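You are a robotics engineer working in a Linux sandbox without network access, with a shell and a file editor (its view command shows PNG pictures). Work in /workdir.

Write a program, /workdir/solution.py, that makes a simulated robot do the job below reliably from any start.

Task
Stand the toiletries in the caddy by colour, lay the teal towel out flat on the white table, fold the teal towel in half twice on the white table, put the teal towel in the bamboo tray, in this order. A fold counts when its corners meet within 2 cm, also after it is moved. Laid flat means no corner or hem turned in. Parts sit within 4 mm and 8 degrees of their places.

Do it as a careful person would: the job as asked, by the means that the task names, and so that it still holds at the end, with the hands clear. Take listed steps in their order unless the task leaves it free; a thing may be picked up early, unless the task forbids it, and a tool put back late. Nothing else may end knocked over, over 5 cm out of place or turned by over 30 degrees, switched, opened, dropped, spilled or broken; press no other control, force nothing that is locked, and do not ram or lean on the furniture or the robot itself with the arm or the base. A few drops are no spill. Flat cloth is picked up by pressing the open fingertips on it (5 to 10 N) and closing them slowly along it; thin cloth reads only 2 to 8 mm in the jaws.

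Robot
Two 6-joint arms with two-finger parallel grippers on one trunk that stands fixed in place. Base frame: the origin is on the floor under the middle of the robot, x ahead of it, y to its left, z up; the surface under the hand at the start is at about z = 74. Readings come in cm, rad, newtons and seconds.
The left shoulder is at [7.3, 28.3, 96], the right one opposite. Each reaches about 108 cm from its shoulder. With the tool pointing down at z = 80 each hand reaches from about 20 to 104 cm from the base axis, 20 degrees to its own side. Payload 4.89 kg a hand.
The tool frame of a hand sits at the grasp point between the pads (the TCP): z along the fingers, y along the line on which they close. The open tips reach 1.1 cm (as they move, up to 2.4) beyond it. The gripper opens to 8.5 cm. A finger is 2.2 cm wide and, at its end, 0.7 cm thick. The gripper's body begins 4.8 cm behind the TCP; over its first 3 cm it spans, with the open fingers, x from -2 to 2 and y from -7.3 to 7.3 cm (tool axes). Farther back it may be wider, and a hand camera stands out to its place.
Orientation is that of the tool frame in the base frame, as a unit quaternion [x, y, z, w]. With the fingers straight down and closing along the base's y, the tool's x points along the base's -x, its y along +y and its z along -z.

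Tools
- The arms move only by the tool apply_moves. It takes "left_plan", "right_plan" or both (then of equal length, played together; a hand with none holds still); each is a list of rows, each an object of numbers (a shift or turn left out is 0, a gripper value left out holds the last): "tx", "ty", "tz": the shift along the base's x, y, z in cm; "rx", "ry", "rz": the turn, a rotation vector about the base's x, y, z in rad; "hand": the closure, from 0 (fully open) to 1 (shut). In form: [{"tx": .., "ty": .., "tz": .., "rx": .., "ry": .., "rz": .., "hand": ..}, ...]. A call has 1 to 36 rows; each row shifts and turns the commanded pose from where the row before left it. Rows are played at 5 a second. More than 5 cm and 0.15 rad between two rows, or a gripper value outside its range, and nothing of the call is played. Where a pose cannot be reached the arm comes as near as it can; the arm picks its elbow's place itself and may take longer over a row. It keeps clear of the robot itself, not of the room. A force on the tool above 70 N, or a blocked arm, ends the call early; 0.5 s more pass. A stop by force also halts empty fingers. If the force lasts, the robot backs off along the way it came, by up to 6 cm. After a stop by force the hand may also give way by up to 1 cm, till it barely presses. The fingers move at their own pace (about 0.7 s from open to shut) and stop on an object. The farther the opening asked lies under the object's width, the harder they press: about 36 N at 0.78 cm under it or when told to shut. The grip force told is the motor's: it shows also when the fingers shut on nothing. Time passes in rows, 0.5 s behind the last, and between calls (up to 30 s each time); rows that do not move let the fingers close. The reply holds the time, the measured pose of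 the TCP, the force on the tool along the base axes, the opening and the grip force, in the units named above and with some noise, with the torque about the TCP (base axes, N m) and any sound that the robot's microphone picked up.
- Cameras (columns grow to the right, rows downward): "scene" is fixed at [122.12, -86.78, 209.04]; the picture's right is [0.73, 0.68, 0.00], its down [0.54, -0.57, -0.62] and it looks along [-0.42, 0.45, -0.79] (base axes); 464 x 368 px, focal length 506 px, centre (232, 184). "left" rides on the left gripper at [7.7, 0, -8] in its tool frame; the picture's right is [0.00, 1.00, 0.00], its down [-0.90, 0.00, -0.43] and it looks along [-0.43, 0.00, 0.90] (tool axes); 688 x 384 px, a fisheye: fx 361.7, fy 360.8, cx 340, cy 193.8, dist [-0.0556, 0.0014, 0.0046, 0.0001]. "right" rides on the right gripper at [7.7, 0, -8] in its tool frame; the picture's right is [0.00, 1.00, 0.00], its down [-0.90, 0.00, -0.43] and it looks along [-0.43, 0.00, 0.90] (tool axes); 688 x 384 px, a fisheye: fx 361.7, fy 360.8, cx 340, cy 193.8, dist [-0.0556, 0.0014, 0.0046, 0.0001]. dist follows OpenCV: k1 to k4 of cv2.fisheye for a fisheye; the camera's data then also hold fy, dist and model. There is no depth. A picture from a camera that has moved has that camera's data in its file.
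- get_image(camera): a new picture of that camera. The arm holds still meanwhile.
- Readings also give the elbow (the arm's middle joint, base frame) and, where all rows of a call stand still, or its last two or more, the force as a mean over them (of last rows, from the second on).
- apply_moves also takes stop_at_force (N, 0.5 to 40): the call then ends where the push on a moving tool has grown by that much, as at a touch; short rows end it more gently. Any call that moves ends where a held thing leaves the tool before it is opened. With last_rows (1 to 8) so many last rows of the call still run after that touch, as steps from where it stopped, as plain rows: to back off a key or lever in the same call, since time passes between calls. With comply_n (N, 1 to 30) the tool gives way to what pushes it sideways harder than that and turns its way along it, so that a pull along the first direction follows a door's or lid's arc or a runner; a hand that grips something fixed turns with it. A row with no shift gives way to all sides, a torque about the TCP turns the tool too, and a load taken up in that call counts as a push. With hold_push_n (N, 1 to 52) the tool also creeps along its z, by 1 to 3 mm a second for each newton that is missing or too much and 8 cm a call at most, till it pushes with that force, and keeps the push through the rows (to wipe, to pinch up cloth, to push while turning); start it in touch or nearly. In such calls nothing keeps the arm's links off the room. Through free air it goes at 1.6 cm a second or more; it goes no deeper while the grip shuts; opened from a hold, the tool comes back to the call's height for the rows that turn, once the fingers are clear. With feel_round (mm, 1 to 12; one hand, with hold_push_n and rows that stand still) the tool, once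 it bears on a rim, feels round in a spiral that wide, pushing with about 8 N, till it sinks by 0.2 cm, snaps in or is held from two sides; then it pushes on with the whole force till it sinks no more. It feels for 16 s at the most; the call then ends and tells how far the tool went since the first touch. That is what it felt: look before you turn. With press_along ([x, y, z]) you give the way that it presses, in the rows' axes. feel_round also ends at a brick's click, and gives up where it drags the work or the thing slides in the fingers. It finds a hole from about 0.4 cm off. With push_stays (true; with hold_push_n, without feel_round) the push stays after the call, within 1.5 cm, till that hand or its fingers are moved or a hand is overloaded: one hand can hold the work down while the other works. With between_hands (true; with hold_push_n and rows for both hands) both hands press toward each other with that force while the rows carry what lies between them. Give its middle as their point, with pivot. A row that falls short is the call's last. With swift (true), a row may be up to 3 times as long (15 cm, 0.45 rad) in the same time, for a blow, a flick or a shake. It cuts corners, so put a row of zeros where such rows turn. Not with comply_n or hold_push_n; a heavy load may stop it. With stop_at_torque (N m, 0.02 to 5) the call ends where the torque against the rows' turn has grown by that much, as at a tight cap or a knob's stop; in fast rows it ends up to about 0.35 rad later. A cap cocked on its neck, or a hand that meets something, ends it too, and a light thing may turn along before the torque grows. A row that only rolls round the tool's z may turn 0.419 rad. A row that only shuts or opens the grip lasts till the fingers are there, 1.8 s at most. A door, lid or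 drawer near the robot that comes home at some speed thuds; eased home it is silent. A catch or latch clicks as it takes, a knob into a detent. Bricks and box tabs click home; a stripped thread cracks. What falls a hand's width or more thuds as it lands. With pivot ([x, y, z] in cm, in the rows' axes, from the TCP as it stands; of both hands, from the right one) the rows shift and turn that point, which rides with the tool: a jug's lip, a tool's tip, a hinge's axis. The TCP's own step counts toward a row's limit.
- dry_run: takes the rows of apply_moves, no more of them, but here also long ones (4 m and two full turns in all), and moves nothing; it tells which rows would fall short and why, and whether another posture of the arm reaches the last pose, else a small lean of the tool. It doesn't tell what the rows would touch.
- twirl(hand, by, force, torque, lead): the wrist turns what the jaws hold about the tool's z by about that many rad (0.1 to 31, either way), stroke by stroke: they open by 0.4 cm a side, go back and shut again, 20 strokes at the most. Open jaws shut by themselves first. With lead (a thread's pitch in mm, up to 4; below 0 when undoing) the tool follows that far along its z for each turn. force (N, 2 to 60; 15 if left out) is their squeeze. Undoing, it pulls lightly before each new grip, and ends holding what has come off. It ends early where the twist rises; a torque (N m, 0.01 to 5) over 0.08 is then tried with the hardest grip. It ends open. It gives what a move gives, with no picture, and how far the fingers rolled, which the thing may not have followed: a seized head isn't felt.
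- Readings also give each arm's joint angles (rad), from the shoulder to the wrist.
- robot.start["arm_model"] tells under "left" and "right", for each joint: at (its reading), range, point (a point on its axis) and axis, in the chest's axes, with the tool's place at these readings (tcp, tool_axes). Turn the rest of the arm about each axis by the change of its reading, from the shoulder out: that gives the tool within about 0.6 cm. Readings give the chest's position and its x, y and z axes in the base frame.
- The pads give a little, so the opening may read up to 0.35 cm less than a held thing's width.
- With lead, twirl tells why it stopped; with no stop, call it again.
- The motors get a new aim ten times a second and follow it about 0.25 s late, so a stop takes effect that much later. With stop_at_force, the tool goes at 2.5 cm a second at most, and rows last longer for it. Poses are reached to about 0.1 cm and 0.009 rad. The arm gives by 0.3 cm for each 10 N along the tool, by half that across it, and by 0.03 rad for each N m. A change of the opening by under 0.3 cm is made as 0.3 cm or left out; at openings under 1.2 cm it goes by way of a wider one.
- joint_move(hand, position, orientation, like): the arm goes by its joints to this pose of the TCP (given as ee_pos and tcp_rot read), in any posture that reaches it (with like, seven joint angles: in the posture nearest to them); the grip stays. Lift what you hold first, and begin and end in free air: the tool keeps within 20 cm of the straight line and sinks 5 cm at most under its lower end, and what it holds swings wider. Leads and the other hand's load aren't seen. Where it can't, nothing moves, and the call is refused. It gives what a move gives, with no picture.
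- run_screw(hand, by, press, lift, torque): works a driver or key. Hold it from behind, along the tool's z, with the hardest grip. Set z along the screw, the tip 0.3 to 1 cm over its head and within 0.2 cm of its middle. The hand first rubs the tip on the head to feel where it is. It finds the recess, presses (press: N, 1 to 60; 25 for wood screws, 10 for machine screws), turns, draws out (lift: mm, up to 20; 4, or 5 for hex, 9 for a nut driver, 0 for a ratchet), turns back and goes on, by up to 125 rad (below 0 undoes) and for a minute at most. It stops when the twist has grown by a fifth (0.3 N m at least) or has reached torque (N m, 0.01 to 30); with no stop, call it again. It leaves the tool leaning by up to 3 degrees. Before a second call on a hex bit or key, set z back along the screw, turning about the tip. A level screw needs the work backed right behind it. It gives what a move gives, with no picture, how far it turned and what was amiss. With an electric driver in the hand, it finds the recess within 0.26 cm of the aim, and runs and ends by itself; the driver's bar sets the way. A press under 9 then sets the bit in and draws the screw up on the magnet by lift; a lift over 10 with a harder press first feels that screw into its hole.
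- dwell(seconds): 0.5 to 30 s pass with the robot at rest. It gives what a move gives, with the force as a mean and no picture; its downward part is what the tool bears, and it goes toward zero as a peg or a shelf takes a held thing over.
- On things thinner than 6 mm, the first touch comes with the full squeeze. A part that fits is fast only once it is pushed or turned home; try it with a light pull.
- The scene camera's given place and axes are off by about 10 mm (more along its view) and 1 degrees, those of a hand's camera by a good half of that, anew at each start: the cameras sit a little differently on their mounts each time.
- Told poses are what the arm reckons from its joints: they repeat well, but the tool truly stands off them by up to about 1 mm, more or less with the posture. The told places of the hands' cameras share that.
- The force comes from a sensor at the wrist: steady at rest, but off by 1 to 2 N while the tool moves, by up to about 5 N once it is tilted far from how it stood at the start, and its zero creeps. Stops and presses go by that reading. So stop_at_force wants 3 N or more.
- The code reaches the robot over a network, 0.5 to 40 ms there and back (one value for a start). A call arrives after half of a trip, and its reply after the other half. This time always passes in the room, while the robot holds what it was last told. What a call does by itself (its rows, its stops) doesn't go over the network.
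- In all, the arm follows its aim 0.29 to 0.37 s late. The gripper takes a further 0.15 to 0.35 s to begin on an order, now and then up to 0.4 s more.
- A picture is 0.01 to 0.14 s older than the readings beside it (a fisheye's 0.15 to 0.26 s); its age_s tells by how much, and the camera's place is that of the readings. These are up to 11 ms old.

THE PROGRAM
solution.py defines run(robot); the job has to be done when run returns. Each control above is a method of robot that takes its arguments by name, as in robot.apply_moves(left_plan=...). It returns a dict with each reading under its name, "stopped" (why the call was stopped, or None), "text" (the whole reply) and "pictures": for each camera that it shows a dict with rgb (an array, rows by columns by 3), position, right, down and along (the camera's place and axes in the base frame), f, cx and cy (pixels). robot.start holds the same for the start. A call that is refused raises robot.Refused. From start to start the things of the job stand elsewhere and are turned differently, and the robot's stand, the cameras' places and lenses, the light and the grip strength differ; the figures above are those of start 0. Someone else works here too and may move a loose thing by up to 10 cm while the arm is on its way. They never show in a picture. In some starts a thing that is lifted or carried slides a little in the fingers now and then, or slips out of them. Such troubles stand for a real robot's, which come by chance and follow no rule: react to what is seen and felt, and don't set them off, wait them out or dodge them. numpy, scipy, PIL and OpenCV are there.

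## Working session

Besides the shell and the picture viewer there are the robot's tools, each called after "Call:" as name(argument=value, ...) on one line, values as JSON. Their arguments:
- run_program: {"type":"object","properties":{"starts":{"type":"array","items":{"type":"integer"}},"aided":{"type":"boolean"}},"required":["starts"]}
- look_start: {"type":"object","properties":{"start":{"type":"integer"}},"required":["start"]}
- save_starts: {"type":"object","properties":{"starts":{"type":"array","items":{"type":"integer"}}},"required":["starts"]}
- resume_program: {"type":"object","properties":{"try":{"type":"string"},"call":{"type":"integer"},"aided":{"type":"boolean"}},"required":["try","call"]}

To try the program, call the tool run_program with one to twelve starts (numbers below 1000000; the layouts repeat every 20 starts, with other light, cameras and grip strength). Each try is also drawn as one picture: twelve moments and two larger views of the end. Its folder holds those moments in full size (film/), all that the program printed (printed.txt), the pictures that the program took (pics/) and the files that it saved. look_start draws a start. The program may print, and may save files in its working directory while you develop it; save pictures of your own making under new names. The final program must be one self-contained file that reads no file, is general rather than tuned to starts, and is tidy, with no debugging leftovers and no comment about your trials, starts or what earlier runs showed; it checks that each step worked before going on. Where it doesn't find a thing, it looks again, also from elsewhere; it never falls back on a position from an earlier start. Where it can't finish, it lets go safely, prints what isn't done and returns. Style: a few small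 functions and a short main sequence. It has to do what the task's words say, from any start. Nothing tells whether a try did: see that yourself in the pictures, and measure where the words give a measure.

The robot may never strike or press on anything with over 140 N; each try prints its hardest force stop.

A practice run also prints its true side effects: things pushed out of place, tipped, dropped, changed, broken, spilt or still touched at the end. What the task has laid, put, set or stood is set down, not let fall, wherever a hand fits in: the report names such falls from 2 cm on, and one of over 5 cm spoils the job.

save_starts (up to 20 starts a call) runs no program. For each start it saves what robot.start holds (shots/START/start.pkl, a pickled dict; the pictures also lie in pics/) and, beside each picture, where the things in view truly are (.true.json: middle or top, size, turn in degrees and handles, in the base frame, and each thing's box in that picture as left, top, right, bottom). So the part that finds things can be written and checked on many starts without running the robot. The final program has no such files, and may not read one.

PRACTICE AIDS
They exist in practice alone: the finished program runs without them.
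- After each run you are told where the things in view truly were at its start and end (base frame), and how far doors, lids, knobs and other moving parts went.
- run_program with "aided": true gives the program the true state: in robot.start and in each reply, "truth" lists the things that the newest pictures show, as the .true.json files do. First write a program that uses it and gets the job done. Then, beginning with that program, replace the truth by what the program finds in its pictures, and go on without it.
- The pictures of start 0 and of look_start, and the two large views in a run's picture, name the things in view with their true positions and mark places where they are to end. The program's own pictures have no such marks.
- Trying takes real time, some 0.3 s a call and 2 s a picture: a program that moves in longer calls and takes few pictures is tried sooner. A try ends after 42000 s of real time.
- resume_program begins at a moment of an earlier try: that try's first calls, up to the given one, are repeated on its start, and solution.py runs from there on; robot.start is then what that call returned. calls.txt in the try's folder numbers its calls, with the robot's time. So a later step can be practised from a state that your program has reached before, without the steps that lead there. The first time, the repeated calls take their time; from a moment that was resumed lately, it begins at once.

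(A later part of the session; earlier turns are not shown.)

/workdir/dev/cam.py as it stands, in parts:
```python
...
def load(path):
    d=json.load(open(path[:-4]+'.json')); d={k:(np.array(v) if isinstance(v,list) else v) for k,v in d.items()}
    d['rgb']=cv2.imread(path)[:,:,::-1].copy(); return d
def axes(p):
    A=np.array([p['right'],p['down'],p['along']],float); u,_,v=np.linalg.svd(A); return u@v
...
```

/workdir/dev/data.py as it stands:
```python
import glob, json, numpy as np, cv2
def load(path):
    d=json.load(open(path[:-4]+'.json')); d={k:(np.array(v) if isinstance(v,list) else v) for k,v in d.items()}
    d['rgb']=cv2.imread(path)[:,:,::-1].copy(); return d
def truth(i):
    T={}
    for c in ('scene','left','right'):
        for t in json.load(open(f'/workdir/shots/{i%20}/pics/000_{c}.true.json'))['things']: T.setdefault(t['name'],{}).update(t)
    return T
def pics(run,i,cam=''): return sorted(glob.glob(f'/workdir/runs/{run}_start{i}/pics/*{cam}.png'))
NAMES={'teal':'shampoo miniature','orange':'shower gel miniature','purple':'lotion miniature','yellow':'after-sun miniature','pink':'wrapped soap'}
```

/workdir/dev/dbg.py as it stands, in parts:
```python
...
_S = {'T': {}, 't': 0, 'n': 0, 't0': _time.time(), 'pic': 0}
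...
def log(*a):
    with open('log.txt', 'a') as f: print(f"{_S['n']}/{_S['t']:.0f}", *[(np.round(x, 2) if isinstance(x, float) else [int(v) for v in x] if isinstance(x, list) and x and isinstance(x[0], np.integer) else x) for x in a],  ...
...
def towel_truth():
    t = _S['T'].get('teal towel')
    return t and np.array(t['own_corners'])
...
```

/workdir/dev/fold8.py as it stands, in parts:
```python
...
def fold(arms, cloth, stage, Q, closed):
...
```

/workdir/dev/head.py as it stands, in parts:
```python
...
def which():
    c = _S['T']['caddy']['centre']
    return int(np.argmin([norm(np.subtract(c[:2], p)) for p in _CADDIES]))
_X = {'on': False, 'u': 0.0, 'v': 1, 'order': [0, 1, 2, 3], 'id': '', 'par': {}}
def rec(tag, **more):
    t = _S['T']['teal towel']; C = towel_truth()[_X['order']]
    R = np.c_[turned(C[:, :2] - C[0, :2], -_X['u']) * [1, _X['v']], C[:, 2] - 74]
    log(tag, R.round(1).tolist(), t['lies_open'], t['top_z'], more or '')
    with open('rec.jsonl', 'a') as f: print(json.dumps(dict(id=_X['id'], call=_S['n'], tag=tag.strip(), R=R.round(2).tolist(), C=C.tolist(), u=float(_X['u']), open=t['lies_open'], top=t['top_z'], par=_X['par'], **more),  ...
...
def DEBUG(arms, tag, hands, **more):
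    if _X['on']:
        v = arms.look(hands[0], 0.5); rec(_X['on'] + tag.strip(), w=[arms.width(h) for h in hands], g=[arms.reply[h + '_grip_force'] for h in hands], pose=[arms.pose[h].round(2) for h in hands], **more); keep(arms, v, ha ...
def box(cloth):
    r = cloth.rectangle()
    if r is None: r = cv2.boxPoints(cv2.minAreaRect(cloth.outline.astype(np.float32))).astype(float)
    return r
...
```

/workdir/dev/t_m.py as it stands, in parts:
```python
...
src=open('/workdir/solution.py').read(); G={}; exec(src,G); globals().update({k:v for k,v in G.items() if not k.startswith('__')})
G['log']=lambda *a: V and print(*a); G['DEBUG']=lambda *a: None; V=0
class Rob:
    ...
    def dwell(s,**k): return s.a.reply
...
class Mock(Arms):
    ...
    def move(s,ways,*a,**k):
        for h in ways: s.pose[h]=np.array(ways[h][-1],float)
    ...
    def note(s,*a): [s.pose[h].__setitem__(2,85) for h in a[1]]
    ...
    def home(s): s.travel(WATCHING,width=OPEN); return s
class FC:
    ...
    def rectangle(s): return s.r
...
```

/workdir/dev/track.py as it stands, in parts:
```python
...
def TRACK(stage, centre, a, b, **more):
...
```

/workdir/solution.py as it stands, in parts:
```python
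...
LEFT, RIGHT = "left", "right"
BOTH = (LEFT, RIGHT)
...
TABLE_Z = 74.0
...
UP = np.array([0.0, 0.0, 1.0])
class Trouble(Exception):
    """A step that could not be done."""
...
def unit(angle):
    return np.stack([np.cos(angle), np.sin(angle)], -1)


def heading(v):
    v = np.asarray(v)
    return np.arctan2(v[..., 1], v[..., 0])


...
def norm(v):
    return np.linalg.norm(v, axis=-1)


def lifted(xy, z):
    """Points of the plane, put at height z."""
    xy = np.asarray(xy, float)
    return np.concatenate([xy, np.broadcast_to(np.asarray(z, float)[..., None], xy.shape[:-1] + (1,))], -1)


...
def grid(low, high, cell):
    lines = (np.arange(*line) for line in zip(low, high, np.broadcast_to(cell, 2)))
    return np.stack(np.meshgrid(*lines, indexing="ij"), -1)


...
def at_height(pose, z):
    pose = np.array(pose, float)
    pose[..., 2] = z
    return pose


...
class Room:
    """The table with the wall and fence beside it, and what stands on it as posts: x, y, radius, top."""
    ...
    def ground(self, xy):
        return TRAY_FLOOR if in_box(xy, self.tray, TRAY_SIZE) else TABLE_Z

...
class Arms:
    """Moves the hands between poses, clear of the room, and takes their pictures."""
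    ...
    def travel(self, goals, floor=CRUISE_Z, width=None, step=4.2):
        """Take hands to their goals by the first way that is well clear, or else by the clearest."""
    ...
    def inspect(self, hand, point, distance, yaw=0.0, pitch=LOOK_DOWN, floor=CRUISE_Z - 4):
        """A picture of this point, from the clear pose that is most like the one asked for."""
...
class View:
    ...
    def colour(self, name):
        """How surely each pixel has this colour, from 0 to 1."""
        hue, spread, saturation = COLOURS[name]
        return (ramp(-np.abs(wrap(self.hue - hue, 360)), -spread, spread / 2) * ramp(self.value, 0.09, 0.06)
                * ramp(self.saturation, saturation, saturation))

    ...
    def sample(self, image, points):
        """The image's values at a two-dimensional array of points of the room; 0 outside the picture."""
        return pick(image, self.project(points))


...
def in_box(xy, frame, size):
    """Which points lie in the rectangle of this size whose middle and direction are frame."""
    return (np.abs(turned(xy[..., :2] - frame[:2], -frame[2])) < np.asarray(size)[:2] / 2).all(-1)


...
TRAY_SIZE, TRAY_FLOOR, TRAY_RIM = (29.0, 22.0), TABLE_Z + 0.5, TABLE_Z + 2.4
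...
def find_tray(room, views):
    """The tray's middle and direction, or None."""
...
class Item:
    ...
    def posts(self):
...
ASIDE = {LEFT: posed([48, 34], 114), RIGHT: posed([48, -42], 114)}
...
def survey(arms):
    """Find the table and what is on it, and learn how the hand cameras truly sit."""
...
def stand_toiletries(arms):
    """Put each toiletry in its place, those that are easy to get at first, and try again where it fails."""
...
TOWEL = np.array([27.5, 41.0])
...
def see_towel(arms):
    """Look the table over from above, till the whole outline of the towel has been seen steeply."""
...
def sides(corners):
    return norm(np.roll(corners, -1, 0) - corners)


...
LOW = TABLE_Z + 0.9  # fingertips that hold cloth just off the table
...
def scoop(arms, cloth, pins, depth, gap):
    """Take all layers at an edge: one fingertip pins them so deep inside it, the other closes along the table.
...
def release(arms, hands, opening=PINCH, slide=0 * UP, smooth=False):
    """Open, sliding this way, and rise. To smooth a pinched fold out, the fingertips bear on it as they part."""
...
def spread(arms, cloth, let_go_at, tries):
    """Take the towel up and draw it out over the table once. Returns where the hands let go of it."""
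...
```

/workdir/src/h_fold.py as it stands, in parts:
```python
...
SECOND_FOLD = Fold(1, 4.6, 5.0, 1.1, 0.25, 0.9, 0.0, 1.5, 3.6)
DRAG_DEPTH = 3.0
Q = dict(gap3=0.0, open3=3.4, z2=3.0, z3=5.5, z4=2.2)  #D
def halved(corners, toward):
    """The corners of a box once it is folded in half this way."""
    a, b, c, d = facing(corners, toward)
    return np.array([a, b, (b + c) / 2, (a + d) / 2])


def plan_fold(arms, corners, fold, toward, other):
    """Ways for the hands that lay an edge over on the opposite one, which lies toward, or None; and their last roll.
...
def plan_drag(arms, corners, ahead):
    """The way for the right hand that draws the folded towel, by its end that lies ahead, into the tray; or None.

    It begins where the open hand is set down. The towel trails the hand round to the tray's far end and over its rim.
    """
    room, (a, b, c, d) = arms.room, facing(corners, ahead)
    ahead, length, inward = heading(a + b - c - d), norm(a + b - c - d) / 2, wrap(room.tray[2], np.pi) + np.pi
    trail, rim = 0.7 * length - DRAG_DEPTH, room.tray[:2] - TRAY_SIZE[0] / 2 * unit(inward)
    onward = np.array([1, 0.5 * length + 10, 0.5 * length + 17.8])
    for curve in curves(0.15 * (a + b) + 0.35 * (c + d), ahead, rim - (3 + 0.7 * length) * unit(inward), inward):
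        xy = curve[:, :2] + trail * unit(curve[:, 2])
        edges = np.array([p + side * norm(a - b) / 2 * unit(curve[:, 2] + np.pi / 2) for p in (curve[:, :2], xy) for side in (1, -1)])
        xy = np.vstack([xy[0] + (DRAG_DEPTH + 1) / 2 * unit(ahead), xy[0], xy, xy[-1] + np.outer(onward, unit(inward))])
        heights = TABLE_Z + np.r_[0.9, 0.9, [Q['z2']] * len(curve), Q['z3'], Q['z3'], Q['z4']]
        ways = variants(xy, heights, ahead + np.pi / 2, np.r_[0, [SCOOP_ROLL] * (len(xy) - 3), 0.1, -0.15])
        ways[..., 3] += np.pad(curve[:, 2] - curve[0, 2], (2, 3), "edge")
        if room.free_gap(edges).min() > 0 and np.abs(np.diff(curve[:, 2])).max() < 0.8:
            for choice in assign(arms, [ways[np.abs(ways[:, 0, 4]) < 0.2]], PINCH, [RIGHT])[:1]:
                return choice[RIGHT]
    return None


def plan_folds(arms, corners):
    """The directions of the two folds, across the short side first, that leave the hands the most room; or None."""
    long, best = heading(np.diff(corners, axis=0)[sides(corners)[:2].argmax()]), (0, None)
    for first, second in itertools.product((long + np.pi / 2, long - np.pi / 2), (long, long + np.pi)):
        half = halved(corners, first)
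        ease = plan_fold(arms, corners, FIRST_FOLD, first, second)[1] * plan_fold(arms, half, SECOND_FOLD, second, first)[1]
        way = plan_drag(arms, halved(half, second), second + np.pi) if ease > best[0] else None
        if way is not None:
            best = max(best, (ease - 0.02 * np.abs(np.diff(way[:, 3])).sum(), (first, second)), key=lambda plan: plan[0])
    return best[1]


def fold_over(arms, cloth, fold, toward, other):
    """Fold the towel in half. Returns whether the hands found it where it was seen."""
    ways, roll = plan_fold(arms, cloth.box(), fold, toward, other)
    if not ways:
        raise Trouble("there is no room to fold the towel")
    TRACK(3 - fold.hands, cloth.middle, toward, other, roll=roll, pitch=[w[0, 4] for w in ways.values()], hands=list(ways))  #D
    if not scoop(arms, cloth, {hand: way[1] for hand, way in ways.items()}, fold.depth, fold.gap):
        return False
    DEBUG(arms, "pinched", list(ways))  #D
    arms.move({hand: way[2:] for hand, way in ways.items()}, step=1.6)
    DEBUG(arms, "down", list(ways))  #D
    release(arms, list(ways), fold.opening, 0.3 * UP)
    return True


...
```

Call:
resume_program(try="035_start38", call=366, aided=true)

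```text
start 38: the program ran to its end; ended at 673 s after 36 calls; force stops 0; side effects: none; picture: runs/040_start38/film.png
truly, at the start (base frame, cm): caddy middle [45.3, 37.3, 75.8], turned 89.0 degrees; shampoo miniature middle [63.8, 43.8, 79.0], turned -124.0 degrees; shower gel miniature middle [62.3, 27.2, 78.6], turned 53.0 degrees; lotion miniature middle [68.7, 8.4, 78.4], turned -4.0 degrees; after-sun miniature middle [41.3, 17.1, 78.2], turned 111.0 degrees; wrapped soap middle [74.8, 24.5, 77.3], turned -31.0 degrees; teal towel middle [49.2, -9.2, 76.1], its own corners [[43.7, 0.8, 74.5], [41.0, -10.1, 74.5], [40.0, -21.0, 74.6], [45.9, -1.0, 79.2]], 28% lying open; white table top [65.0, -5.0, 74.0], turned -90.0 degrees; bamboo tray top [50.0, -42.5, 74.5], turned -90.0 degrees; round vase middle [90.0, 40.0, 81.6], turned -90.0 degrees
truly, at the end (base frame, cm): caddy middle [45.3, 37.3, 75.8], turned 89.0 degrees; shampoo miniature middle [45.1, 27.3, 79.8], turned -124.0 degrees; shower gel miniature middle [45.2, 32.3, 79.4], turned 54.0 degrees; lotion miniature middle [45.3, 37.3, 79.2], turned -4.0 degrees; after-sun miniature middle [45.4, 42.3, 79.0], turned 111.0 degrees; wrapped soap middle [45.5, 47.4, 78.1], turned -91.0 degrees; teal towel middle [51.6, -42.7, 75.6], its own corners [[61.9, -49.2, 75.4], [61.5, -49.1, 74.8], [60.4, -49.0, 77.1], [61.9, -49.6, 75.9]], 26% lying open; white table top [65.0, -5.0, 74.0], turned -90.0 degrees; bamboo tray top [50.0, -42.5, 74.5], turned -90.0 degrees; bamboo tray middle [50.0, -42.5, 75.2], turned -90.0 degrees
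8 3before c0 45.6 -23.5 x 0.6 0.2 -0.2 y 0.2 0.5 -0.8 z 0.3 0.9 1.4 2.6 w  g   -0.15
18 3pinched c0 45.6 -23.2 x 0.6 0.2 -0.4 y 0.3 0.5 -0.6 z 0.3 0.9 1.4 2.5 w 1.0 g 15.3  
22 3runin c0 89.1 -47.8 x 0.6 0.1 -0.9 y 0.2 0.6 -0.4 z 0.3 0.9 1.4 2.5 w 0.7 g 20.7  
25 3down c0 61.1 -49.1 x 0.4 0.3 -1.1 y 0.1 0.4 -0.2 z 0.8 1.4 1.9 3.1 w 0.7 g 19.4  
36 3done c0 61.5 -49.1 x 0.4 0.4 -1.1 y 0.1 0.5 -0.1 z 0.8 1.4 1.9 3.1 w  g
```

```bash
cd /workdir; python - <<'E'
p='src/h_fold.py'; s=open(p).read()
s=s.replace("0.5 * length + 17.8","0.5 * length + 19")
s=s.replace("""                return choice[RIGHT]
""","""                return choice
""")
s=s.replace('''"""The way for the right hand that draws the folded towel, by its end that lies ahead, into the tray; or None.

    It begins''','''"""The right hand's way that draws the folded towel, by its end that lies ahead, into the tray; or None.

    It begins''')
s=s.replace("""        way = plan_drag(arms, halved(half, second), second + np.pi) if ease > best[0] else None
        if way is not None:
            best = max(best, (ease - 0.02 * np.abs(np.diff(way[:, 3])).sum(), (first, second)), key=lambda plan: plan[0])
""","""        if ease > best[0] and (ways := plan_drag(arms, halved(half, second), second + np.pi)):
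            ease -= 0.02 * np.abs(np.diff(ways[RIGHT][:, 3])).sum()
            best = max(best, (ease, (first, second)), key=lambda plan: plan[0])
""")
i=s.index('def fold_over(')
s=s[:i]+'''def take_edge(arms, cloth, plan, depth, gap):
    """Scoop the towel up where the ways from plan(corners) begin, looking again if it was moved. Returns the ways."""
    for _ in range(3):
        ways = plan(cloth.box())
        if ways and scoop(arms, cloth, {hand: way[1] for hand, way in ways.items()}, depth, gap):
            DEBUG(arms, "pinched", list(ways), ways=[w[[0, 1, -1]].round(2) for w in ways.values()], who=list(ways))  #D
            return ways
        cloth = see_towel(arms)
    raise Trouble("the hands cannot get at the towel's edge")


def fold_in_half(arms, cloth, fold, toward, other):
    """Lay one half of the towel over on the other."""
    TRACK(3 - fold.hands, cloth.middle, toward, other, box=cloth.box())  #D
    ways = take_edge(arms, cloth, lambda corners: plan_fold(arms, corners, fold, toward, other)[0], fold.depth, fold.gap)
    arms.move({hand: way[2:] for hand, way in ways.items()}, step=1.6)
    DEBUG(arms, "down", list(ways))  #D
    release(arms, list(ways), fold.opening, 0.3 * UP)


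def put_in_tray(arms, cloth, ahead):
    """Draw the folded towel into the tray by its closed end, which lies ahead. Returns how far that turned it."""
    room = arms.room
    tray = find_tray(room, [arms.inspect(RIGHT, lifted(room.tray[:2], TABLE_Z), 42)])
    room.tray = room.tray if tray is None else tray
    TRACK(3, cloth.middle, 0, 0, tray=room.tray)  #D
    way = take_edge(arms, cloth, lambda corners: plan_drag(arms, corners, ahead), DRAG_DEPTH, Q['gap3'])[RIGHT]
    TRACK(4, cloth.middle, way[-1, 3] - way[0, 3], 0)  #D
    if not arms.move({RIGHT: way[2:-3]}, step=2.0, persist=False):
        DEBUG(arms, "runin", [RIGHT], turn=np.abs(np.diff(way[:, 3])).sum())  #D
        arms.move({RIGHT: way[-3:]}, step=1.5, persist=False)
    DEBUG(arms, "down", [RIGHT])  #D
    release(arms, [RIGHT], Q['open3'])
    return arms.pose[RIGHT][3] - way[0, 3]
'''
open(p,'w').write(s)
open('src/i_main.py','w').write('''

# ---------------------------------------------------------------- checking the folds

def top_corner(view, corner, axes, z):
    """Where the top layer ends near this corner of the outline: at the first sharp fall in brightness along both axes."""
    teal = cv2.morphologyEx(view.colour("teal").astype(np.float32), cv2.MORPH_CLOSE, np.ones((7, 7)))
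    shade = np.log(view.value * teal + 0.05)
    steps, slants, lines = grid([-6, -1.75], [1.5, 1.8], [0.05, 0.25]), np.linspace(-0.25, 0.25, 11), []
    for out, side in (axes, axes[::-1]):
        bands = [view.sample(shade, lifted(corner - 3.7 * side + steps @ [out, side + slant * out], z)) for slant in slants]
        falls = -ndimage.gaussian_filter1d(np.mean(bands, 2), 1.2, order=1)
        best = falls.max(0)
        j = np.argmax((best > 0.018) & (best == ndimage.maximum_filter1d(best, 11)))
        lines.append((steps[j, 0, 0], slants[falls[:, j].argmax()]))
    (x, a), (y, b) = lines
    return corner + np.linalg.solve([[1, -a], [-b, 1]], [x + 3.7 * a, y + 3.7 * b]) @ axes


def corner_gap(arms, cloth, k):
    """How far apart the layers end at this corner of the towel, as seen from right above it."""
    corners = cloth.box()
    hand, other = BOTH if corners[k, 1] > 3 else BOTH[::-1]
    z = 2 * cloth.z - arms.room.ground(cloth.middle) - 0.2
    arms.travel({other: ASIDE[other]})
    view = arms.inspect(hand, lifted(corners[k], z), 24, floor=TABLE_Z + 7)
    KEEP(arms, view, hand, cloth, k)  #D
    return norm(top_corner(view, corners[k], unit(heading(corners[k] - corners[[k - 1, k - 3]])), z) - corners[k])


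def check_folds(arms, size, directions, limit):
    """Look whether the towel is now of this size, and whether its corners meet in these directions. Returns it."""
    cloth = see_towel(arms)
    corners = cloth.box()
    DONE(cloth)  #D
    misses = [np.abs(np.sort(sides(corners)) - np.repeat(np.sort(size), 2) - 0.6).max()]
    misses += [corner_gap(arms, cloth, np.argmax(corners @ unit(pair).sum(0))) for pair in directions if misses[0] < limit]
    log("   CHECK", np.round(misses, 1), sides(corners))  #D
    if max(misses) > limit:
        raise Trouble("the towel's corners do not meet")
    return cloth


# ---------------------------------------------------------------- the job

def lay_flat(arms):
    """Spread the towel till it lies flat with room to fold it. Returns it and the directions of the two folds."""
    let_go_at = np.zeros((0, 2))
    for tries in range(20):
        cloth = see_towel(arms)
        corners, least = cloth.rectangle(), np.repeat(TOWEL, 2) - (1.0 if tries < 4 else 1.8)
        SEEN(cloth, tries)  #D
        if corners is not None and (np.sort(sides(corners)) > least).all() and (directions := plan_folds(arms, corners)):
            return cloth, directions
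        let_go_at = spread(arms, cloth, let_go_at, tries)
    raise Trouble("the towel would not lie flat")


def try_towel(arms, limit):
    """Lay the towel flat, fold it twice and put it in the tray, as long as its corners meet within limit."""
    cloth, (first, second) = lay_flat(arms)
    fold_in_half(arms, cloth, FIRST_FOLD, first, second)
    cloth = check_folds(arms, TOWEL / [2, 1], [(first, second), (first, second + np.pi)], limit)
    fold_in_half(arms, cloth, SECOND_FOLD, second, first)
    cloth = check_folds(arms, TOWEL / 2, [(first, second)], limit)
    for _ in range(3):
        first, second = put_in_tray(arms, cloth, second + np.pi) + np.array([first, second])
        cloth = check_folds(arms, TOWEL / 2, [(first, second)], limit)
        if in_box(cloth.outline, arms.room.tray, TRAY_SIZE).all():
            return
    raise Trouble("the towel would not go into the tray")


def free_hands(arms):
    """Set down whatever a hand still holds, and take both hands up and out of the way."""
    with contextlib.suppress(Trouble, arms.robot.Refused):
        arms.note(arms.robot.dwell(seconds=0.5), BOTH)
        for hand in BOTH:
            if arms.reply[hand + "_grip_force"] > 5:
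                arms.move({hand: [at_height(arms.pose[hand], LOW)]}, step=0.4, stop_at_force=4)
                release(arms, [hand], 5.5)
        arms.travel(ASIDE)
''')
E
cat > dev/main_x9.py <<'E'
N = 36
def params(i):
    pick = lambda j, opts: opts[np.random.default_rng(j + 100 * (i // 12)).permutation(12)[i % 12] % len(opts)]
    return dict(b1=0.7, a1=pick(1, (0.7, 1.1)), b2=pick(2, (1.3, 1.9)), d3=pick(3, (2.3, 3.0)), gap3=pick(4, (0.0, 0.0, 1.1)))
def apply(P):
    global FIRST_FOLD, SECOND_FOLD, DRAG_DEPTH
    FIRST_FOLD = FIRST_FOLD._replace(beyond=P['b1'], aside=P['a1']); SECOND_FOLD = SECOND_FOLD._replace(beyond=P['b2']); DRAG_DEPTH = P['d3']; Q.update(P)
def run(robot):
    arms = Arms(robot, Room()); room = arms.room
    survey(arms); n = which()
    try: stand_toiletries(arms)
    except Trouble as e: log('TROUBLE', e)
    room.posts.pop("towel", None)
    for k in range(N // 12):
        i = (n + 16) % 20 % 12 + 12 * k; P = params(i); apply(P); _X.update(on=False, id=i, par=P); log('PAR', i, P)
        try: try_towel(arms, 3.5)
        except Exception as e: log('TROUBLE', _tb.format_exc()[-200:]); free_hands(arms)
        if _time.time() - _S['t0'] > 4200: break
    free_hands(arms)
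E
cat >> dev/track.py <<'E'
def KEEP(arms, view, hand, cloth, k):
    if 'teal towel' not in _S['T']: return
    with gzip.open(f"v_{_X['id']}_{_X['on']}c{_S['n']}.pkz", 'wb') as f: pickle.dump(dict(pic=view.picture, mount=arms.mount[hand], C=towel_truth()[_X['order']], pose=dict(arms.pose), tray=arms.room.tray, box=cloth.box(), k=k, z=cloth.z, outline=cloth.outline, u=_X['u'], v=_X['v'], hand=hand), f)
def DONE(cloth):
    if 'teal towel' in _S['T']: rec(f"{_X['on']}done", area=round(cloth.area), box=cloth.box(), rect=cloth.rectangle() is not None, z=cloth.z, mid=_S['T']['teal towel'].get('centre'))
def SEEN(cloth, tries):
    r = cloth.rectangle(); _X['on'] = False
    log('SEEN', tries, _S['T'].get('teal towel', {}).get('lies_open'), None if r is None else sides(r))
    if r is not None and 'teal towel' in _S['T']: _X['order'] = [0, 1, 2, 3]; rec('0done', box=r, tries=tries)
E
sh dev/build.sh dev/caddies.py dev/head.py dev/track.py dev/main_x9.py dev/dbg.py; python -m py_compile solution.py
cat > dev/t_19.py <<'E'
import sys; sys.path.insert(0,'/workdir/dev')
from t_m import *
FC.box=lambda s: s.r
FC.middle=property(lambda s: s.r.mean(0)); FC.area=500; FC.z=75
Mock.play=lambda s,paths,*a,**k: [s.pose.__setitem__(h,p[-1]) for h,p in paths.items()]
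G['top_corner']=lambda v,c,*a: c
for k in (1,7,10,0):
    a=Mock(k); f=FC([54 if k else 62,a.tb[1]-1],np.array([41.3,27.5]),1.57); d=plan_folds(a,f.r); print(k,d)
    h=FC([0,0],np.ones(2),0); h.r=halved(f.r,d[0]); q=FC([0,0],np.ones(2),0); q.r=halved(h.r,d[1]); t=FC(a.room.tray[:2],np.array([21,14.]),0)
    seq=iter([f,h,q,t]); G['see_towel']=lambda arms: (a.home(),next(seq))[1]
    try_towel(a,3.5); print(a.pose)
E
python dev/t_19.py; grep -n "left the tool" -r runs/0[0-3]*/log.txt | head -5; python -c "
import json;print([t for t in json.load(open('shots/0/pics/000_scene.true.json')) if 'towel' in t['name']] if isinstance(json.load(open('shots/0/pics/000_scene.true.json')),list) else 0)"
```

```text
1 (np.float64(-0.0007963267948964958), np.float64(1.57))
runs/007_start2/log.txt:77:187/264 !! stopped stopped in row 7 (left hand): the held thing left the tool; the commanded pose is now the measured one
runs/007_start2/log.txt:110:251/377 !! stopped stopped in row 5 (left hand): the held thing left the tool; the commanded pose is now the measured one
runs/007_start9/log.txt:8:58/83 !! stopped stopped in row 12 (left hand): the held thing left the tool; the commanded pose is now the measured one
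runs/008_start0/log.txt:53:195/336 !! stopped stopped in row 1 (right hand): the held thing left the tool; the commanded pose is now the measured one
runs/008_start1/log.txt:85:324/570 !! stopped stopped in row 1 (right hand): the held thing left the tool; the commanded pose is now the measured one
0Traceback (most recent call last):
  File "/workdir/dev/t_19.py", line 11, in <module>
    try_towel(a,3.5); print(a.pose)
    ~~~~~~~~~^^^^^^^
  File "<string>", line 1646, in try_towel
  File "<string>", line 1565, in fold_in_half
  File "<string>", line 1556, in take_edge
TypeError: <lambda>() got an unexpected keyword argument 'ways'
```

```bash
cd /workdir; sed -i "s/G\['DEBUG'\]=lambda \*a: None/G['DEBUG']=lambda *a,**k: None/" dev/t_m.py; python dev/t_19.py 2>&1 | cut -c1-250; grep -o '"name": "teal towel".\{0,400\}' <(python -c "
import json;print(json.dumps(json.load(open('shots/0/pics/000_scene.true.json'))))")
```

```text
1 (np.float64(-0.0007963267948964958), np.float64(1.57))
{'left': array([ 48.,  34., 114.,   0.,   0.,   0.]), 'right': array([ 55.52, -54.5 ,  86.48,   0.  ,   0.44,   0.  ])}
7 (np.float64(-0.0007963267948964958), np.float64(1.57))
{'left': array([ 48.,  34., 114.,   0.,   0.,   0.]), 'right': array([ 55.52, -49.5 ,  86.48,   0.  ,   0.44,   0.  ])}
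10 (np.float64(-3.1423889803846894), np.float64(1.57))
{'left': array([ 48.,  34., 114.,   0.,   0.,   0.]), 'right': array([ 55.52, -30.5 ,  86.48,   0.  ,   0.44,   0.  ])}
0 (np.float64(-0.0007963267948964958), np.float64(1.57))
{'left': array([ 48.,  34., 114.,   0.,   0.,   0.]), 'right': array([ 70.52, -54.5 ,  86.48,   0.  ,   0.44,   0.  ])}
"name": "teal towel", "centre": [53.4, -20.9, 76.0], "corners": [[62.3, -14.1, 75.2], [47.6, -11.0, 74.5], [45.0, -33.8, 74.7], [53.5, -34.4, 74.3]], "top_z": 79.2, "own_corners": [[47.6, -11.0, 74.5], [45.4, -21.9, 74.6], [45.0, -33.8, 74.7], [49.4, -13.0, 79.0]], "lies_open": 0.28, "box": [180, 184, 261, 239]}, {"name": "white table", "top": [70.0, -10.0, 74.0], "size": [118.0, 68.0], "yaw": -90.0}, {"name": "bambo
```

Call:
run_program(starts=[64,65,66,67,68,69,70,71,72,73,74,75], aided=true)

```text
start 64: the program ran to its end; ended at 1482 s after 869 calls; force stops 0; side effects: none; picture: runs/041_start64/film.png
truly, at the start (base frame, cm): caddy middle [41.0, 23.0, 75.8], turned -84.0 degrees; shampoo miniature middle [50.6, 24.9, 79.0], turned 84.0 degrees; shower gel miniature middle [69.5, 36.3, 78.6], turned -133.0 degrees; lotion miniature middle [51.5, 35.2, 78.4], turned -39.0 degrees; after-sun miniature middle [59.5, 21.6, 78.2], turned -32.0 degrees; wrapped soap middle [51.9, 12.2, 77.3], turned -174.0 degrees; teal towel middle [47.0, -18.6, 76.1], its own corners [[42.8, -7.1, 74.6], [38.8, -16.7, 74.7], [35.0, -29.1, 74.3], [47.4, -10.4, 80.0]], 28% lying open; white table top [65.0, -10.0, 74.0], turned -90.0 degrees; bamboo tray top [50.0, -47.5, 74.5], turned -90.0 degrees; bamboo tray middle [50.0, -47.5, 75.2], turned -90.0 degrees
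truly, at the end (base frame, cm): caddy middle [41.0, 23.0, 75.8], turned -84.0 degrees; shampoo miniature middle [40.0, 32.9, 79.8], turned 84.0 degrees; shower gel miniature middle [40.5, 28.0, 79.4], turned -133.0 degrees; lotion miniature middle [40.9, 23.0, 79.2], turned -46.0 degrees; after-sun miniature middle [41.5, 18.1, 79.0], turned -28.0 degrees; wrapped soap middle [41.9, 13.1, 78.1], turned -84.0 degrees; teal towel middle [50.5, -46.1, 75.6], its own corners [[58.1, -38.1, 76.5], [60.6, -38.8, 76.0], [60.3, -39.0, 75.4], [60.1, -39.4, 74.8]], 27% lying open; white table top [65.0, -10.0, 74.0], turned -90.0 degrees; bamboo tray top [50.0, -47.5, 74.5], turned -90.0 degrees; bamboo tray middle [50.0, -47.5, 75.2], turned -90.0 degrees

start 65: the program ran to its end; ended at 1287 s after 732 calls; force stops 0; side effects: none; picture: runs/041_start65/film.png
truly, at the start (base frame, cm): caddy middle [35.0, 43.9, 75.8], turned 94.0 degrees; shampoo miniature middle [67.6, 22.5, 79.0], turned 2.0 degrees; shower gel miniature middle [46.1, 42.3, 78.6], turned 76.0 degrees; lotion miniature middle [68.8, 33.3, 78.4], turned 47.0 degrees; after-sun miniature middle [34.2, 21.8, 78.2], turned -118.0 degrees; wrapped soap middle [50.1, 28.1, 77.3], turned -76.0 degrees; teal towel middle [42.5, 1.6, 76.1], its own corners [[38.6, 12.2, 74.6], [34.6, 2.1, 74.4], [31.9, -9.2, 74.7], [44.8, 8.0, 78.4]], 28% lying open; white table top [60.0, 0.0, 74.0], turned -90.0 degrees; bamboo tray top [45.0, -37.5, 74.5], turned -90.0 degrees; bamboo tray middle [45.0, -37.5, 75.2], turned -90.0 degrees
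truly, at the end (base frame, cm): caddy middle [35.0, 43.9, 75.8], turned 94.0 degrees; shampoo miniature middle [35.7, 33.9, 79.8], turned -6.0 degrees; shower gel miniature middle [35.4, 38.9, 79.4], turned 76.0 degrees; lotion miniature middle [35.1, 43.8, 79.2], turned 45.0 degrees; after-sun miniature middle [34.7, 48.9, 79.0], turned -117.0 degrees; wrapped soap middle [34.3, 53.8, 78.1], turned -86.0 degrees; teal towel middle [55.4, 4.7, 74.3], its own corners [[34.5, 18.4, 74.6], [34.5, -8.9, 74.3], [76.1, -8.4, 75.0], [75.6, 18.9, 74.9]], 99% lying open; white table top [60.0, 0.0, 74.0], turned -90.0 degrees; bamboo tray top [45.0, -37.5, 74.5], turned -90.0 degrees; bamboo tray middle [45.0, -37.5, 75.2], turned -90.0 degrees

start 66: the program ran to its end; ended at 1563 s after 869 calls; force stops 0; side effects: none; picture: runs/041_start66/film.png
truly, at the start (base frame, cm): caddy middle [43.4, 41.5, 75.8], turned -6.0 degrees; shampoo miniature middle [71.9, 42.3, 79.0], turned -62.0 degrees; shower gel miniature middle [57.1, 26.4, 78.6], turned 105.0 degrees; lotion miniature middle [35.6, 30.7, 78.4], turned -48.0 degrees; after-sun miniature middle [76.3, 34.6, 78.2], turned -32.0 degrees; wrapped soap middle [63.1, 17.7, 77.3], turned 137.0 degrees; teal towel middle [46.4, -9.3, 76.2], its own corners [[40.9, 0.5, 74.6], [38.8, -10.2, 74.5], [37.9, -21.4, 74.6], [47.3, -2.7, 79.8]], 26% lying open; white table top [60.0, 0.0, 74.0], turned -90.0 degrees; bamboo tray top [45.0, -37.5, 74.5], turned -90.0 degrees; round vase middle [85.0, 45.0, 81.6], turned -90.0 degrees; bamboo tray middle [45.0, -37.5, 75.2], turned -90.0 degrees
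truly, at the end (base frame, cm): caddy middle [43.4, 41.5, 75.8], turned -6.0 degrees; shampoo miniature middle [33.5, 42.7, 79.8], turned -123.0 degrees; shower gel miniature middle [38.4, 42.2, 79.4], turned 105.0 degrees; lotion miniature middle [43.5, 41.6, 79.2], turned -48.0 degrees; after-sun miniature middle [48.4, 41.0, 79.0], turned -32.0 degrees; wrapped soap middle [53.4, 40.5, 78.1], turned 173.0 degrees; teal towel middle [45.0, -36.6, 75.7], its own corners [[53.7, -29.4, 76.8], [55.0, -29.5, 75.7], [55.0, -30.2, 75.3], [54.3, -29.8, 74.8]], 26% lying open; white table top [60.0, 0.0, 74.0], turned -90.0 degrees; bamboo tray top [45.0, -37.5, 74.5], turned -90.0 degrees; bamboo tray middle [45.0, -37.5, 75.2], turned -90.0 degrees

start 67: the program ran to its end; ended at 1538 s after 927 calls; force stops 0; side effects: none; picture: runs/041_start67/film.png
truly, at the start (base frame, cm): caddy middle [29.0, 18.0, 75.8], turned -79.0 degrees; shampoo miniature middle [42.7, 16.0, 79.0], turned -145.0 degrees; shower gel miniature middle [60.9, 14.6, 78.6], turned 176.0 degrees; lotion miniature middle [54.1, 32.6, 78.4], turned -131.0 degrees; after-sun miniature middle [45.1, 48.3, 78.2], turned -141.0 degrees; wrapped soap middle [67.1, 38.8, 77.3], turned -115.0 degrees; teal towel middle [42.8, -8.0, 76.1], its own corners [[38.9, 2.6, 74.6], [35.0, -7.4, 74.5], [31.5, -17.1, 74.5], [41.9, 0.3, 80.9]], 27% lying open; white table top [55.0, -5.0, 74.0], turned -90.0 degrees; bamboo tray top [40.0, -42.5, 74.5], turned -90.0 degrees; round vase middle [80.0, 40.0, 81.6], turned -90.0 degrees
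truly, at the end (base frame, cm): caddy middle [29.0, 18.0, 75.8], turned -79.0 degrees; shampoo miniature middle [26.9, 27.7, 79.8], turned -146.0 degrees; shower gel miniature middle [28.0, 22.9, 79.4], turned 176.0 degrees; lotion miniature middle [29.0, 18.0, 79.2], turned -131.0 degrees; after-sun miniature middle [30.0, 13.0, 79.0], turned -126.0 degrees; wrapped soap middle [31.0, 8.2, 78.1], turned -79.0 degrees; teal towel middle [50.8, 3.5, 75.2], its own corners [[42.1, 13.2, 75.6], [42.1, 12.7, 74.8], [50.3, 11.8, 74.8], [42.5, 13.2, 74.3]], 33% lying open; white table top [55.0, -5.0, 74.0], turned -90.0 degrees; bamboo tray top [40.0, -42.5, 74.5], turned -90.0 degrees; bamboo tray middle [40.0, -42.5, 75.2], turned -90.0 degrees

start 68: the program ran to its end; ended at 1437 s after 814 calls; force stops 0; side effects: none; picture: runs/041_start68/film.png
truly, at the start (base frame, cm): caddy middle [35.8, 46.2, 75.8], turned 89.0 degrees; shampoo miniature middle [56.0, 31.4, 79.0], turned -55.0 degrees; shower gel miniature middle [67.6, 38.9, 78.6], turned 170.0 degrees; lotion miniature middle [56.3, 41.3, 78.4], turned 75.0 degrees; after-sun miniature middle [56.5, 21.2, 78.2], turned 27.0 degrees; wrapped soap middle [62.9, 25.0, 77.3], turned 135.0 degrees; teal towel middle [43.8, -6.0, 75.9], its own corners [[42.8, 5.7, 74.6], [36.5, -2.3, 74.8], [29.6, -15.5, 74.4], [46.7, 2.1, 79.3]], 30% lying open; white table top [60.0, 0.0, 74.0], turned -90.0 degrees; bamboo tray top [45.0, -37.5, 74.5], turned -90.0 degrees; round vase middle [85.0, 45.0, 81.6], turned -90.0 degrees
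truly, at the end (base frame, cm): caddy middle [35.8, 46.2, 75.8], turned 89.0 degrees; shampoo miniature middle [35.6, 36.2, 79.8], turned -55.0 degrees; shower gel miniature middle [35.7, 41.2, 79.4], turned -130.0 degrees; lotion miniature middle [35.8, 46.1, 79.2], turned 135.0 degrees; after-sun miniature middle [36.1, 51.2, 79.0], turned 27.0 degrees; wrapped soap middle [36.1, 56.2, 78.1], turned -92.0 degrees; teal towel middle [44.5, -36.0, 75.7], its own corners [[54.6, -41.6, 74.8], [55.2, -41.1, 75.4], [55.8, -40.8, 75.9], [55.4, -40.3, 76.9]], 26% lying open; white table top [60.0, 0.0, 74.0], turned -90.0 degrees; bamboo tray top [45.0, -37.5, 74.5], turned -90.0 degrees; bamboo tray middle [45.0, -37.5, 75.2], turned -90.0 degrees

start 69: the program ran to its end; ended at 1556 s after 856 calls; force stops 0; side effects: none; picture: runs/041_start69/film.png
truly, at the start (base frame, cm): caddy middle [35.2, 35.1, 75.8], turned 106.0 degrees; shampoo miniature middle [63.5, 26.8, 79.0], turned -115.0 degrees; shower gel miniature middle [47.3, 28.2, 78.6], turned -176.0 degrees; lotion miniature middle [65.3, 3.9, 78.4], turned -140.0 degrees; after-sun miniature middle [42.8, 18.2, 78.2], turned -154.0 degrees; wrapped soap middle [63.3, 33.5, 77.3], turned -149.0 degrees; teal towel middle [46.4, -16.4, 76.1], its own corners [[43.0, -6.1, 74.5], [38.8, -16.0, 74.4], [35.8, -27.0, 74.7], [47.7, -9.1, 79.5]], 27% lying open; white table top [60.0, -10.0, 74.0], turned -90.0 degrees; bamboo tray top [45.0, -47.5, 74.5], turned -90.0 degrees; round vase middle [85.0, 35.0, 81.6], turned -90.0 degrees
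truly, at the end (base frame, cm): caddy middle [35.2, 35.1, 75.8], turned 106.0 degrees; shampoo miniature middle [38.0, 25.6, 79.8], turned -115.0 degrees; shower gel miniature middle [36.6, 30.3, 79.4], turned -176.0 degrees; lotion miniature middle [35.2, 35.1, 79.2], turned -140.0 degrees; after-sun miniature middle [33.8, 39.8, 79.0], turned -154.0 degrees; wrapped soap middle [32.4, 44.7, 78.1], turned -74.0 degrees; teal towel middle [45.1, -46.9, 75.7], its own corners [[55.0, -52.4, 76.8], [56.5, -52.5, 76.3], [55.6, -52.4, 75.3], [54.6, -53.2, 74.8]], 26% lying open; white table top [60.0, -10.0, 74.0], turned -90.0 degrees; bamboo tray top [45.0, -47.5, 74.5], turned -90.0 degrees; bamboo tray middle [45.0, -47.5, 75.2], turned -90.0 degrees

start 70: the program ran to its end; ended at 1380 s after 786 calls; force stops 0; side effects: none; picture: runs/041_start70/film.png
truly, at the start (base frame, cm): caddy middle [32.8, 34.5, 75.8], turned -57.0 degrees; shampoo miniature middle [49.3, 25.9, 79.0], turned 122.0 degrees; shower gel miniature middle [60.6, 50.1, 78.6], turned 114.0 degrees; lotion miniature middle [60.3, 26.2, 78.4], turned 161.0 degrees; after-sun miniature middle [46.0, 46.9, 78.2], turned -12.0 degrees; wrapped soap middle [51.9, 41.5, 77.3], turned 118.0 degrees; teal towel middle [41.7, -12.1, 76.2], its own corners [[33.9, -3.4, 74.5], [34.6, -14.9, 74.3], [37.7, -26.2, 76.3], [36.6, -3.6, 78.3]], 28% lying open; white table top [55.0, 0.0, 74.0], turned -90.0 degrees; bamboo tray top [40.0, -37.5, 74.5], turned -90.0 degrees; round vase middle [80.0, 45.0, 81.6], turned -90.0 degrees
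truly, at the end (base frame, cm): caddy middle [32.8, 34.5, 75.8], turned -57.0 degrees; shampoo miniature middle [27.3, 42.9, 79.8], turned 127.0 degrees; shower gel miniature middle [30.1, 38.7, 79.4], turned 115.0 degrees; lotion miniature middle [32.7, 34.5, 79.2], turned 161.0 degrees; after-sun miniature middle [35.6, 30.4, 79.0], turned -12.0 degrees; wrapped soap middle [38.3, 26.1, 78.1], turned 123.0 degrees; teal towel middle [39.5, -37.8, 75.8], its own corners [[48.3, -44.8, 76.0], [48.5, -45.3, 76.5], [49.6, -44.5, 74.8], [49.3, -44.4, 75.4]], 27% lying open; white table top [55.0, 0.0, 74.0], turned -90.0 degrees; bamboo tray top [40.0, -37.5, 74.5], turned -90.0 degrees; bamboo tray middle [40.0, -37.5, 75.2], turned -90.0 degrees

start 71: the program ran to its end; ended at 1442 s after 828 calls; force stops 0; side effects: none; picture: runs/041_start71/film.png
truly, at the start (base frame, cm): caddy middle [51.3, 38.1, 75.8], turned -1.0 degrees; shampoo miniature middle [61.9, 16.0, 79.0], turned -43.0 degrees; shower gel miniature middle [37.5, 20.9, 78.6], turned 82.0 degrees; lotion miniature middle [48.3, 48.9, 78.4], turned -52.0 degrees; after-sun miniature middle [76.3, 20.7, 78.2], turned -132.0 degrees; wrapped soap middle [80.5, 28.3, 77.3], turned 108.0 degrees; teal towel middle [49.0, -15.5, 76.2], its own corners [[43.5, -5.3, 74.5], [41.3, -16.5, 74.4], [41.2, -29.1, 74.6], [47.7, -8.2, 76.8]], 28% lying open; white table top [65.0, -5.0, 74.0], turned -90.0 degrees; bamboo tray top [50.0, -42.5, 74.5], turned -90.0 degrees; round vase middle [90.0, 40.0, 81.6], turned -90.0 degrees; bamboo tray middle [50.0, -42.5, 75.2], turned -90.0 degrees
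truly, at the end (base frame, cm): caddy middle [51.3, 38.1, 75.8], turned -1.0 degrees; shampoo miniature middle [41.3, 38.3, 79.8], turned -33.0 degrees; shower gel miniature middle [46.3, 38.2, 79.4], turned 80.0 degrees; lotion miniature middle [51.2, 38.1, 79.2], turned -112.0 degrees; after-sun miniature middle [56.4, 38.0, 79.0], turned -132.0 degrees; wrapped soap middle [61.3, 37.9, 78.1], turned 179.0 degrees; teal towel middle [49.8, -40.8, 75.7], its own corners [[60.5, -45.9, 74.8], [60.9, -45.4, 75.3], [61.2, -45.1, 75.9], [59.9, -45.3, 77.3]], 26% lying open; white table top [65.0, -5.0, 74.0], turned -90.0 degrees; bamboo tray top [50.0, -42.5, 74.5], turned -90.0 degrees; bamboo tray middle [50.0, -42.5, 75.2], turned -90.0 degrees

start 72: the program ran to its end; ended at 1758 s after 1030 calls; force stops 0; side effects: none; picture: runs/041_start72/film.png
truly, at the start (base frame, cm): caddy middle [41.6, 44.9, 75.8], turned -94.0 degrees; shampoo miniature middle [56.9, 37.8, 79.0], turned -107.0 degrees; shower gel miniature middle [69.2, 25.2, 78.6], turned -72.0 degrees; lotion miniature middle [43.2, 24.3, 78.4], turned 14.0 degrees; after-sun miniature middle [73.5, 46.3, 78.2], turned -161.0 degrees; wrapped soap middle [71.0, 18.6, 77.3], turned -175.0 degrees; teal towel middle [47.2, -4.0, 76.2], its own corners [[43.4, 6.6, 74.6], [39.3, -4.0, 74.4], [37.2, -15.6, 74.6], [48.4, 4.4, 78.3]], 28% lying open; white table top [65.0, 0.0, 74.0], turned -90.0 degrees; bamboo tray top [50.0, -37.5, 74.5], turned -90.0 degrees; bamboo tray middle [50.0, -37.5, 75.2], turned -90.0 degrees; round vase middle [90.0, 45.0, 81.6], turned -90.0 degrees
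truly, at the end (base frame, cm): caddy middle [41.6, 44.9, 75.8], turned -94.0 degrees; shampoo miniature middle [42.2, 54.9, 79.8], turned -92.0 degrees; shower gel miniature middle [42.0, 49.9, 79.4], turned -110.0 degrees; lotion miniature middle [41.7, 45.0, 79.2], turned 73.0 degrees; after-sun miniature middle [41.3, 39.9, 79.0], turned -101.0 degrees; wrapped soap middle [40.9, 34.9, 78.1], turned -94.0 degrees; teal towel middle [49.3, -37.0, 75.7], its own corners [[58.8, -44.2, 75.3], [58.5, -44.2, 74.8], [59.6, -43.1, 76.9], [59.2, -43.9, 75.9]], 26% lying open; white table top [65.0, 0.0, 74.0], turned -90.0 degrees; bamboo tray top [50.0, -37.5, 74.5], turned -90.0 degrees; bamboo tray middle [50.0, -37.5, 75.2], turned -90.0 degrees

start 73: the program ran to its end; ended at 1581 s after 903 calls; force stops 0; side effects: none; picture: runs/041_start73/film.png
truly, at the start (base frame, cm): caddy middle [37.6, 19.9, 75.8], turned 90.0 degrees; shampoo miniature middle [70.8, 22.2, 79.0], turned -5.0 degrees; shower gel miniature middle [54.2, 38.2, 78.6], turned 139.0 degrees; lotion miniature middle [54.2, 13.8, 78.4], turned 4.0 degrees; after-sun miniature middle [28.5, 25.1, 78.2], turned 3.0 degrees; wrapped soap middle [62.9, 14.2, 77.3], turned -7.0 degrees; teal towel middle [41.0, -12.7, 76.1], its own corners [[37.1, -1.3, 74.6], [32.9, -10.7, 74.6], [32.2, -26.5, 74.3], [41.3, -4.1, 80.0]], 27% lying open; white table top [60.0, -10.0, 74.0], turned -90.0 degrees; bamboo tray top [45.0, -47.5, 74.5], turned -90.0 degrees; round vase middle [85.0, 35.0, 81.6], turned -90.0 degrees; bamboo tray middle [45.0, -47.5, 75.2], turned -90.0 degrees
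truly, at the end (base frame, cm): caddy middle [37.6, 19.9, 75.8], turned 90.0 degrees; shampoo miniature middle [37.6, 10.0, 79.8], turned -5.0 degrees; shower gel miniature middle [37.6, 14.9, 79.4], turned 73.0 degrees; lotion miniature middle [37.6, 19.8, 79.2], turned 4.0 degrees; after-sun miniature middle [37.6, 25.0, 79.0], turned 3.0 degrees; wrapped soap middle [37.6, 30.0, 78.1], turned -90.0 degrees; teal towel middle [56.6, -5.8, 74.6], its own corners [[36.0, 0.1, 74.3], [35.4, -0.1, 75.8], [76.1, 1.9, 75.5], [77.8, 0.9, 74.3]], 52% lying open; white table top [60.0, -10.0, 74.0], turned -90.0 degrees; bamboo tray top [45.0, -47.5, 74.5], turned -90.0 degrees; bamboo tray middle [45.0, -47.5, 75.2], turned -90.0 degrees

start 74: the program ran to its end; ended at 1511 s after 877 calls; force stops 0; side effects: none; picture: runs/041_start74/film.png
truly, at the start (base frame, cm): caddy middle [38.6, 25.8, 75.8], turned -98.0 degrees; shampoo miniature middle [49.2, 46.4, 79.0], turned 36.0 degrees; shower gel miniature middle [63.6, 18.8, 78.6], turned -164.0 degrees; lotion miniature middle [52.3, 23.4, 78.4], turned 63.0 degrees; after-sun miniature middle [50.7, 29.2, 78.2], turned -147.0 degrees; wrapped soap middle [71.9, 40.4, 77.3], turned -139.0 degrees; teal towel middle [46.5, -10.5, 76.0], its own corners [[44.8, 0.8, 74.5], [38.9, -7.9, 74.7], [33.7, -19.9, 74.4], [48.7, -2.3, 80.0]], 28% lying open; white table top [65.0, -5.0, 74.0], turned -90.0 degrees; bamboo tray top [50.0, -42.5, 74.5], turned -90.0 degrees; round vase middle [90.0, 40.0, 81.6], turned -90.0 degrees; bamboo tray middle [50.0, -42.5, 75.2], turned -90.0 degrees
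truly, at the end (base frame, cm): caddy middle [38.6, 25.8, 75.8], turned -98.0 degrees; shampoo miniature middle [40.1, 35.7, 79.8], turned -39.0 degrees; shower gel miniature middle [39.4, 30.8, 79.4], turned -104.0 degrees; lotion miniature middle [38.6, 25.8, 79.2], turned 123.0 degrees; after-sun miniature middle [37.9, 20.8, 79.0], turned -147.0 degrees; wrapped soap middle [37.1, 15.8, 78.1], turned -98.0 degrees; teal towel middle [50.8, -42.7, 75.7], its own corners [[60.0, -49.1, 76.7], [61.4, -49.1, 75.9], [61.0, -48.9, 75.4], [60.7, -49.0, 74.8]], 27% lying open; white table top [65.0, -5.0, 74.0], turned -90.0 degrees; bamboo tray top [50.0, -42.5, 74.5], turned -90.0 degrees; bamboo tray middle [50.0, -42.5, 75.2], turned -90.0 degrees

start 75: the program ran to its end; ended at 1729 s after 948 calls; force stops 0; side effects: none; picture: runs/041_start75/film.png
truly, at the start (base frame, cm): caddy middle [35.9, 23.6, 75.8], turned 73.0 degrees; shampoo miniature middle [43.0, 54.0, 79.0], turned -27.0 degrees; shower gel miniature middle [62.9, 21.8, 78.6], turned 152.0 degrees; lotion miniature middle [54.5, 48.1, 78.4], turned 148.0 degrees; after-sun miniature middle [63.9, 36.9, 78.2], turned -28.0 degrees; wrapped soap middle [48.6, 28.1, 77.3], turned -134.0 degrees; teal towel middle [42.4, -7.0, 76.1], its own corners [[43.0, 4.2, 74.3], [34.8, -3.6, 74.7], [28.5, -12.4, 74.3], [45.7, 0.1, 79.7]], 27% lying open; white table top [60.0, 0.0, 74.0], turned -90.0 degrees; bamboo tray top [45.0, -37.5, 74.5], turned -90.0 degrees; bamboo tray middle [45.0, -37.5, 75.2], turned -90.0 degrees
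truly, at the end (base frame, cm): caddy middle [35.9, 23.6, 75.8], turned 73.0 degrees; shampoo miniature middle [32.9, 14.1, 79.8], turned 18.0 degrees; shower gel miniature middle [34.5, 18.9, 79.4], turned -166.0 degrees; lotion miniature middle [35.9, 23.7, 79.2], turned 148.0 degrees; after-sun miniature middle [37.4, 28.5, 79.0], turned -76.0 degrees; wrapped soap middle [39.0, 33.1, 78.1], turned -107.0 degrees; teal towel middle [64.4, 8.8, 75.2], its own corners [[74.1, 16.4, 75.4], [73.5, 16.4, 76.2], [73.1, 16.5, 74.3], [73.3, 16.6, 74.8]], 27% lying open; white table top [60.0, 0.0, 74.0], turned -90.0 degrees; bamboo tray top [45.0, -37.5, 74.5], turned -90.0 degrees; bamboo tray middle [45.0, -37.5, 75.2], turned -90.0 degrees
```

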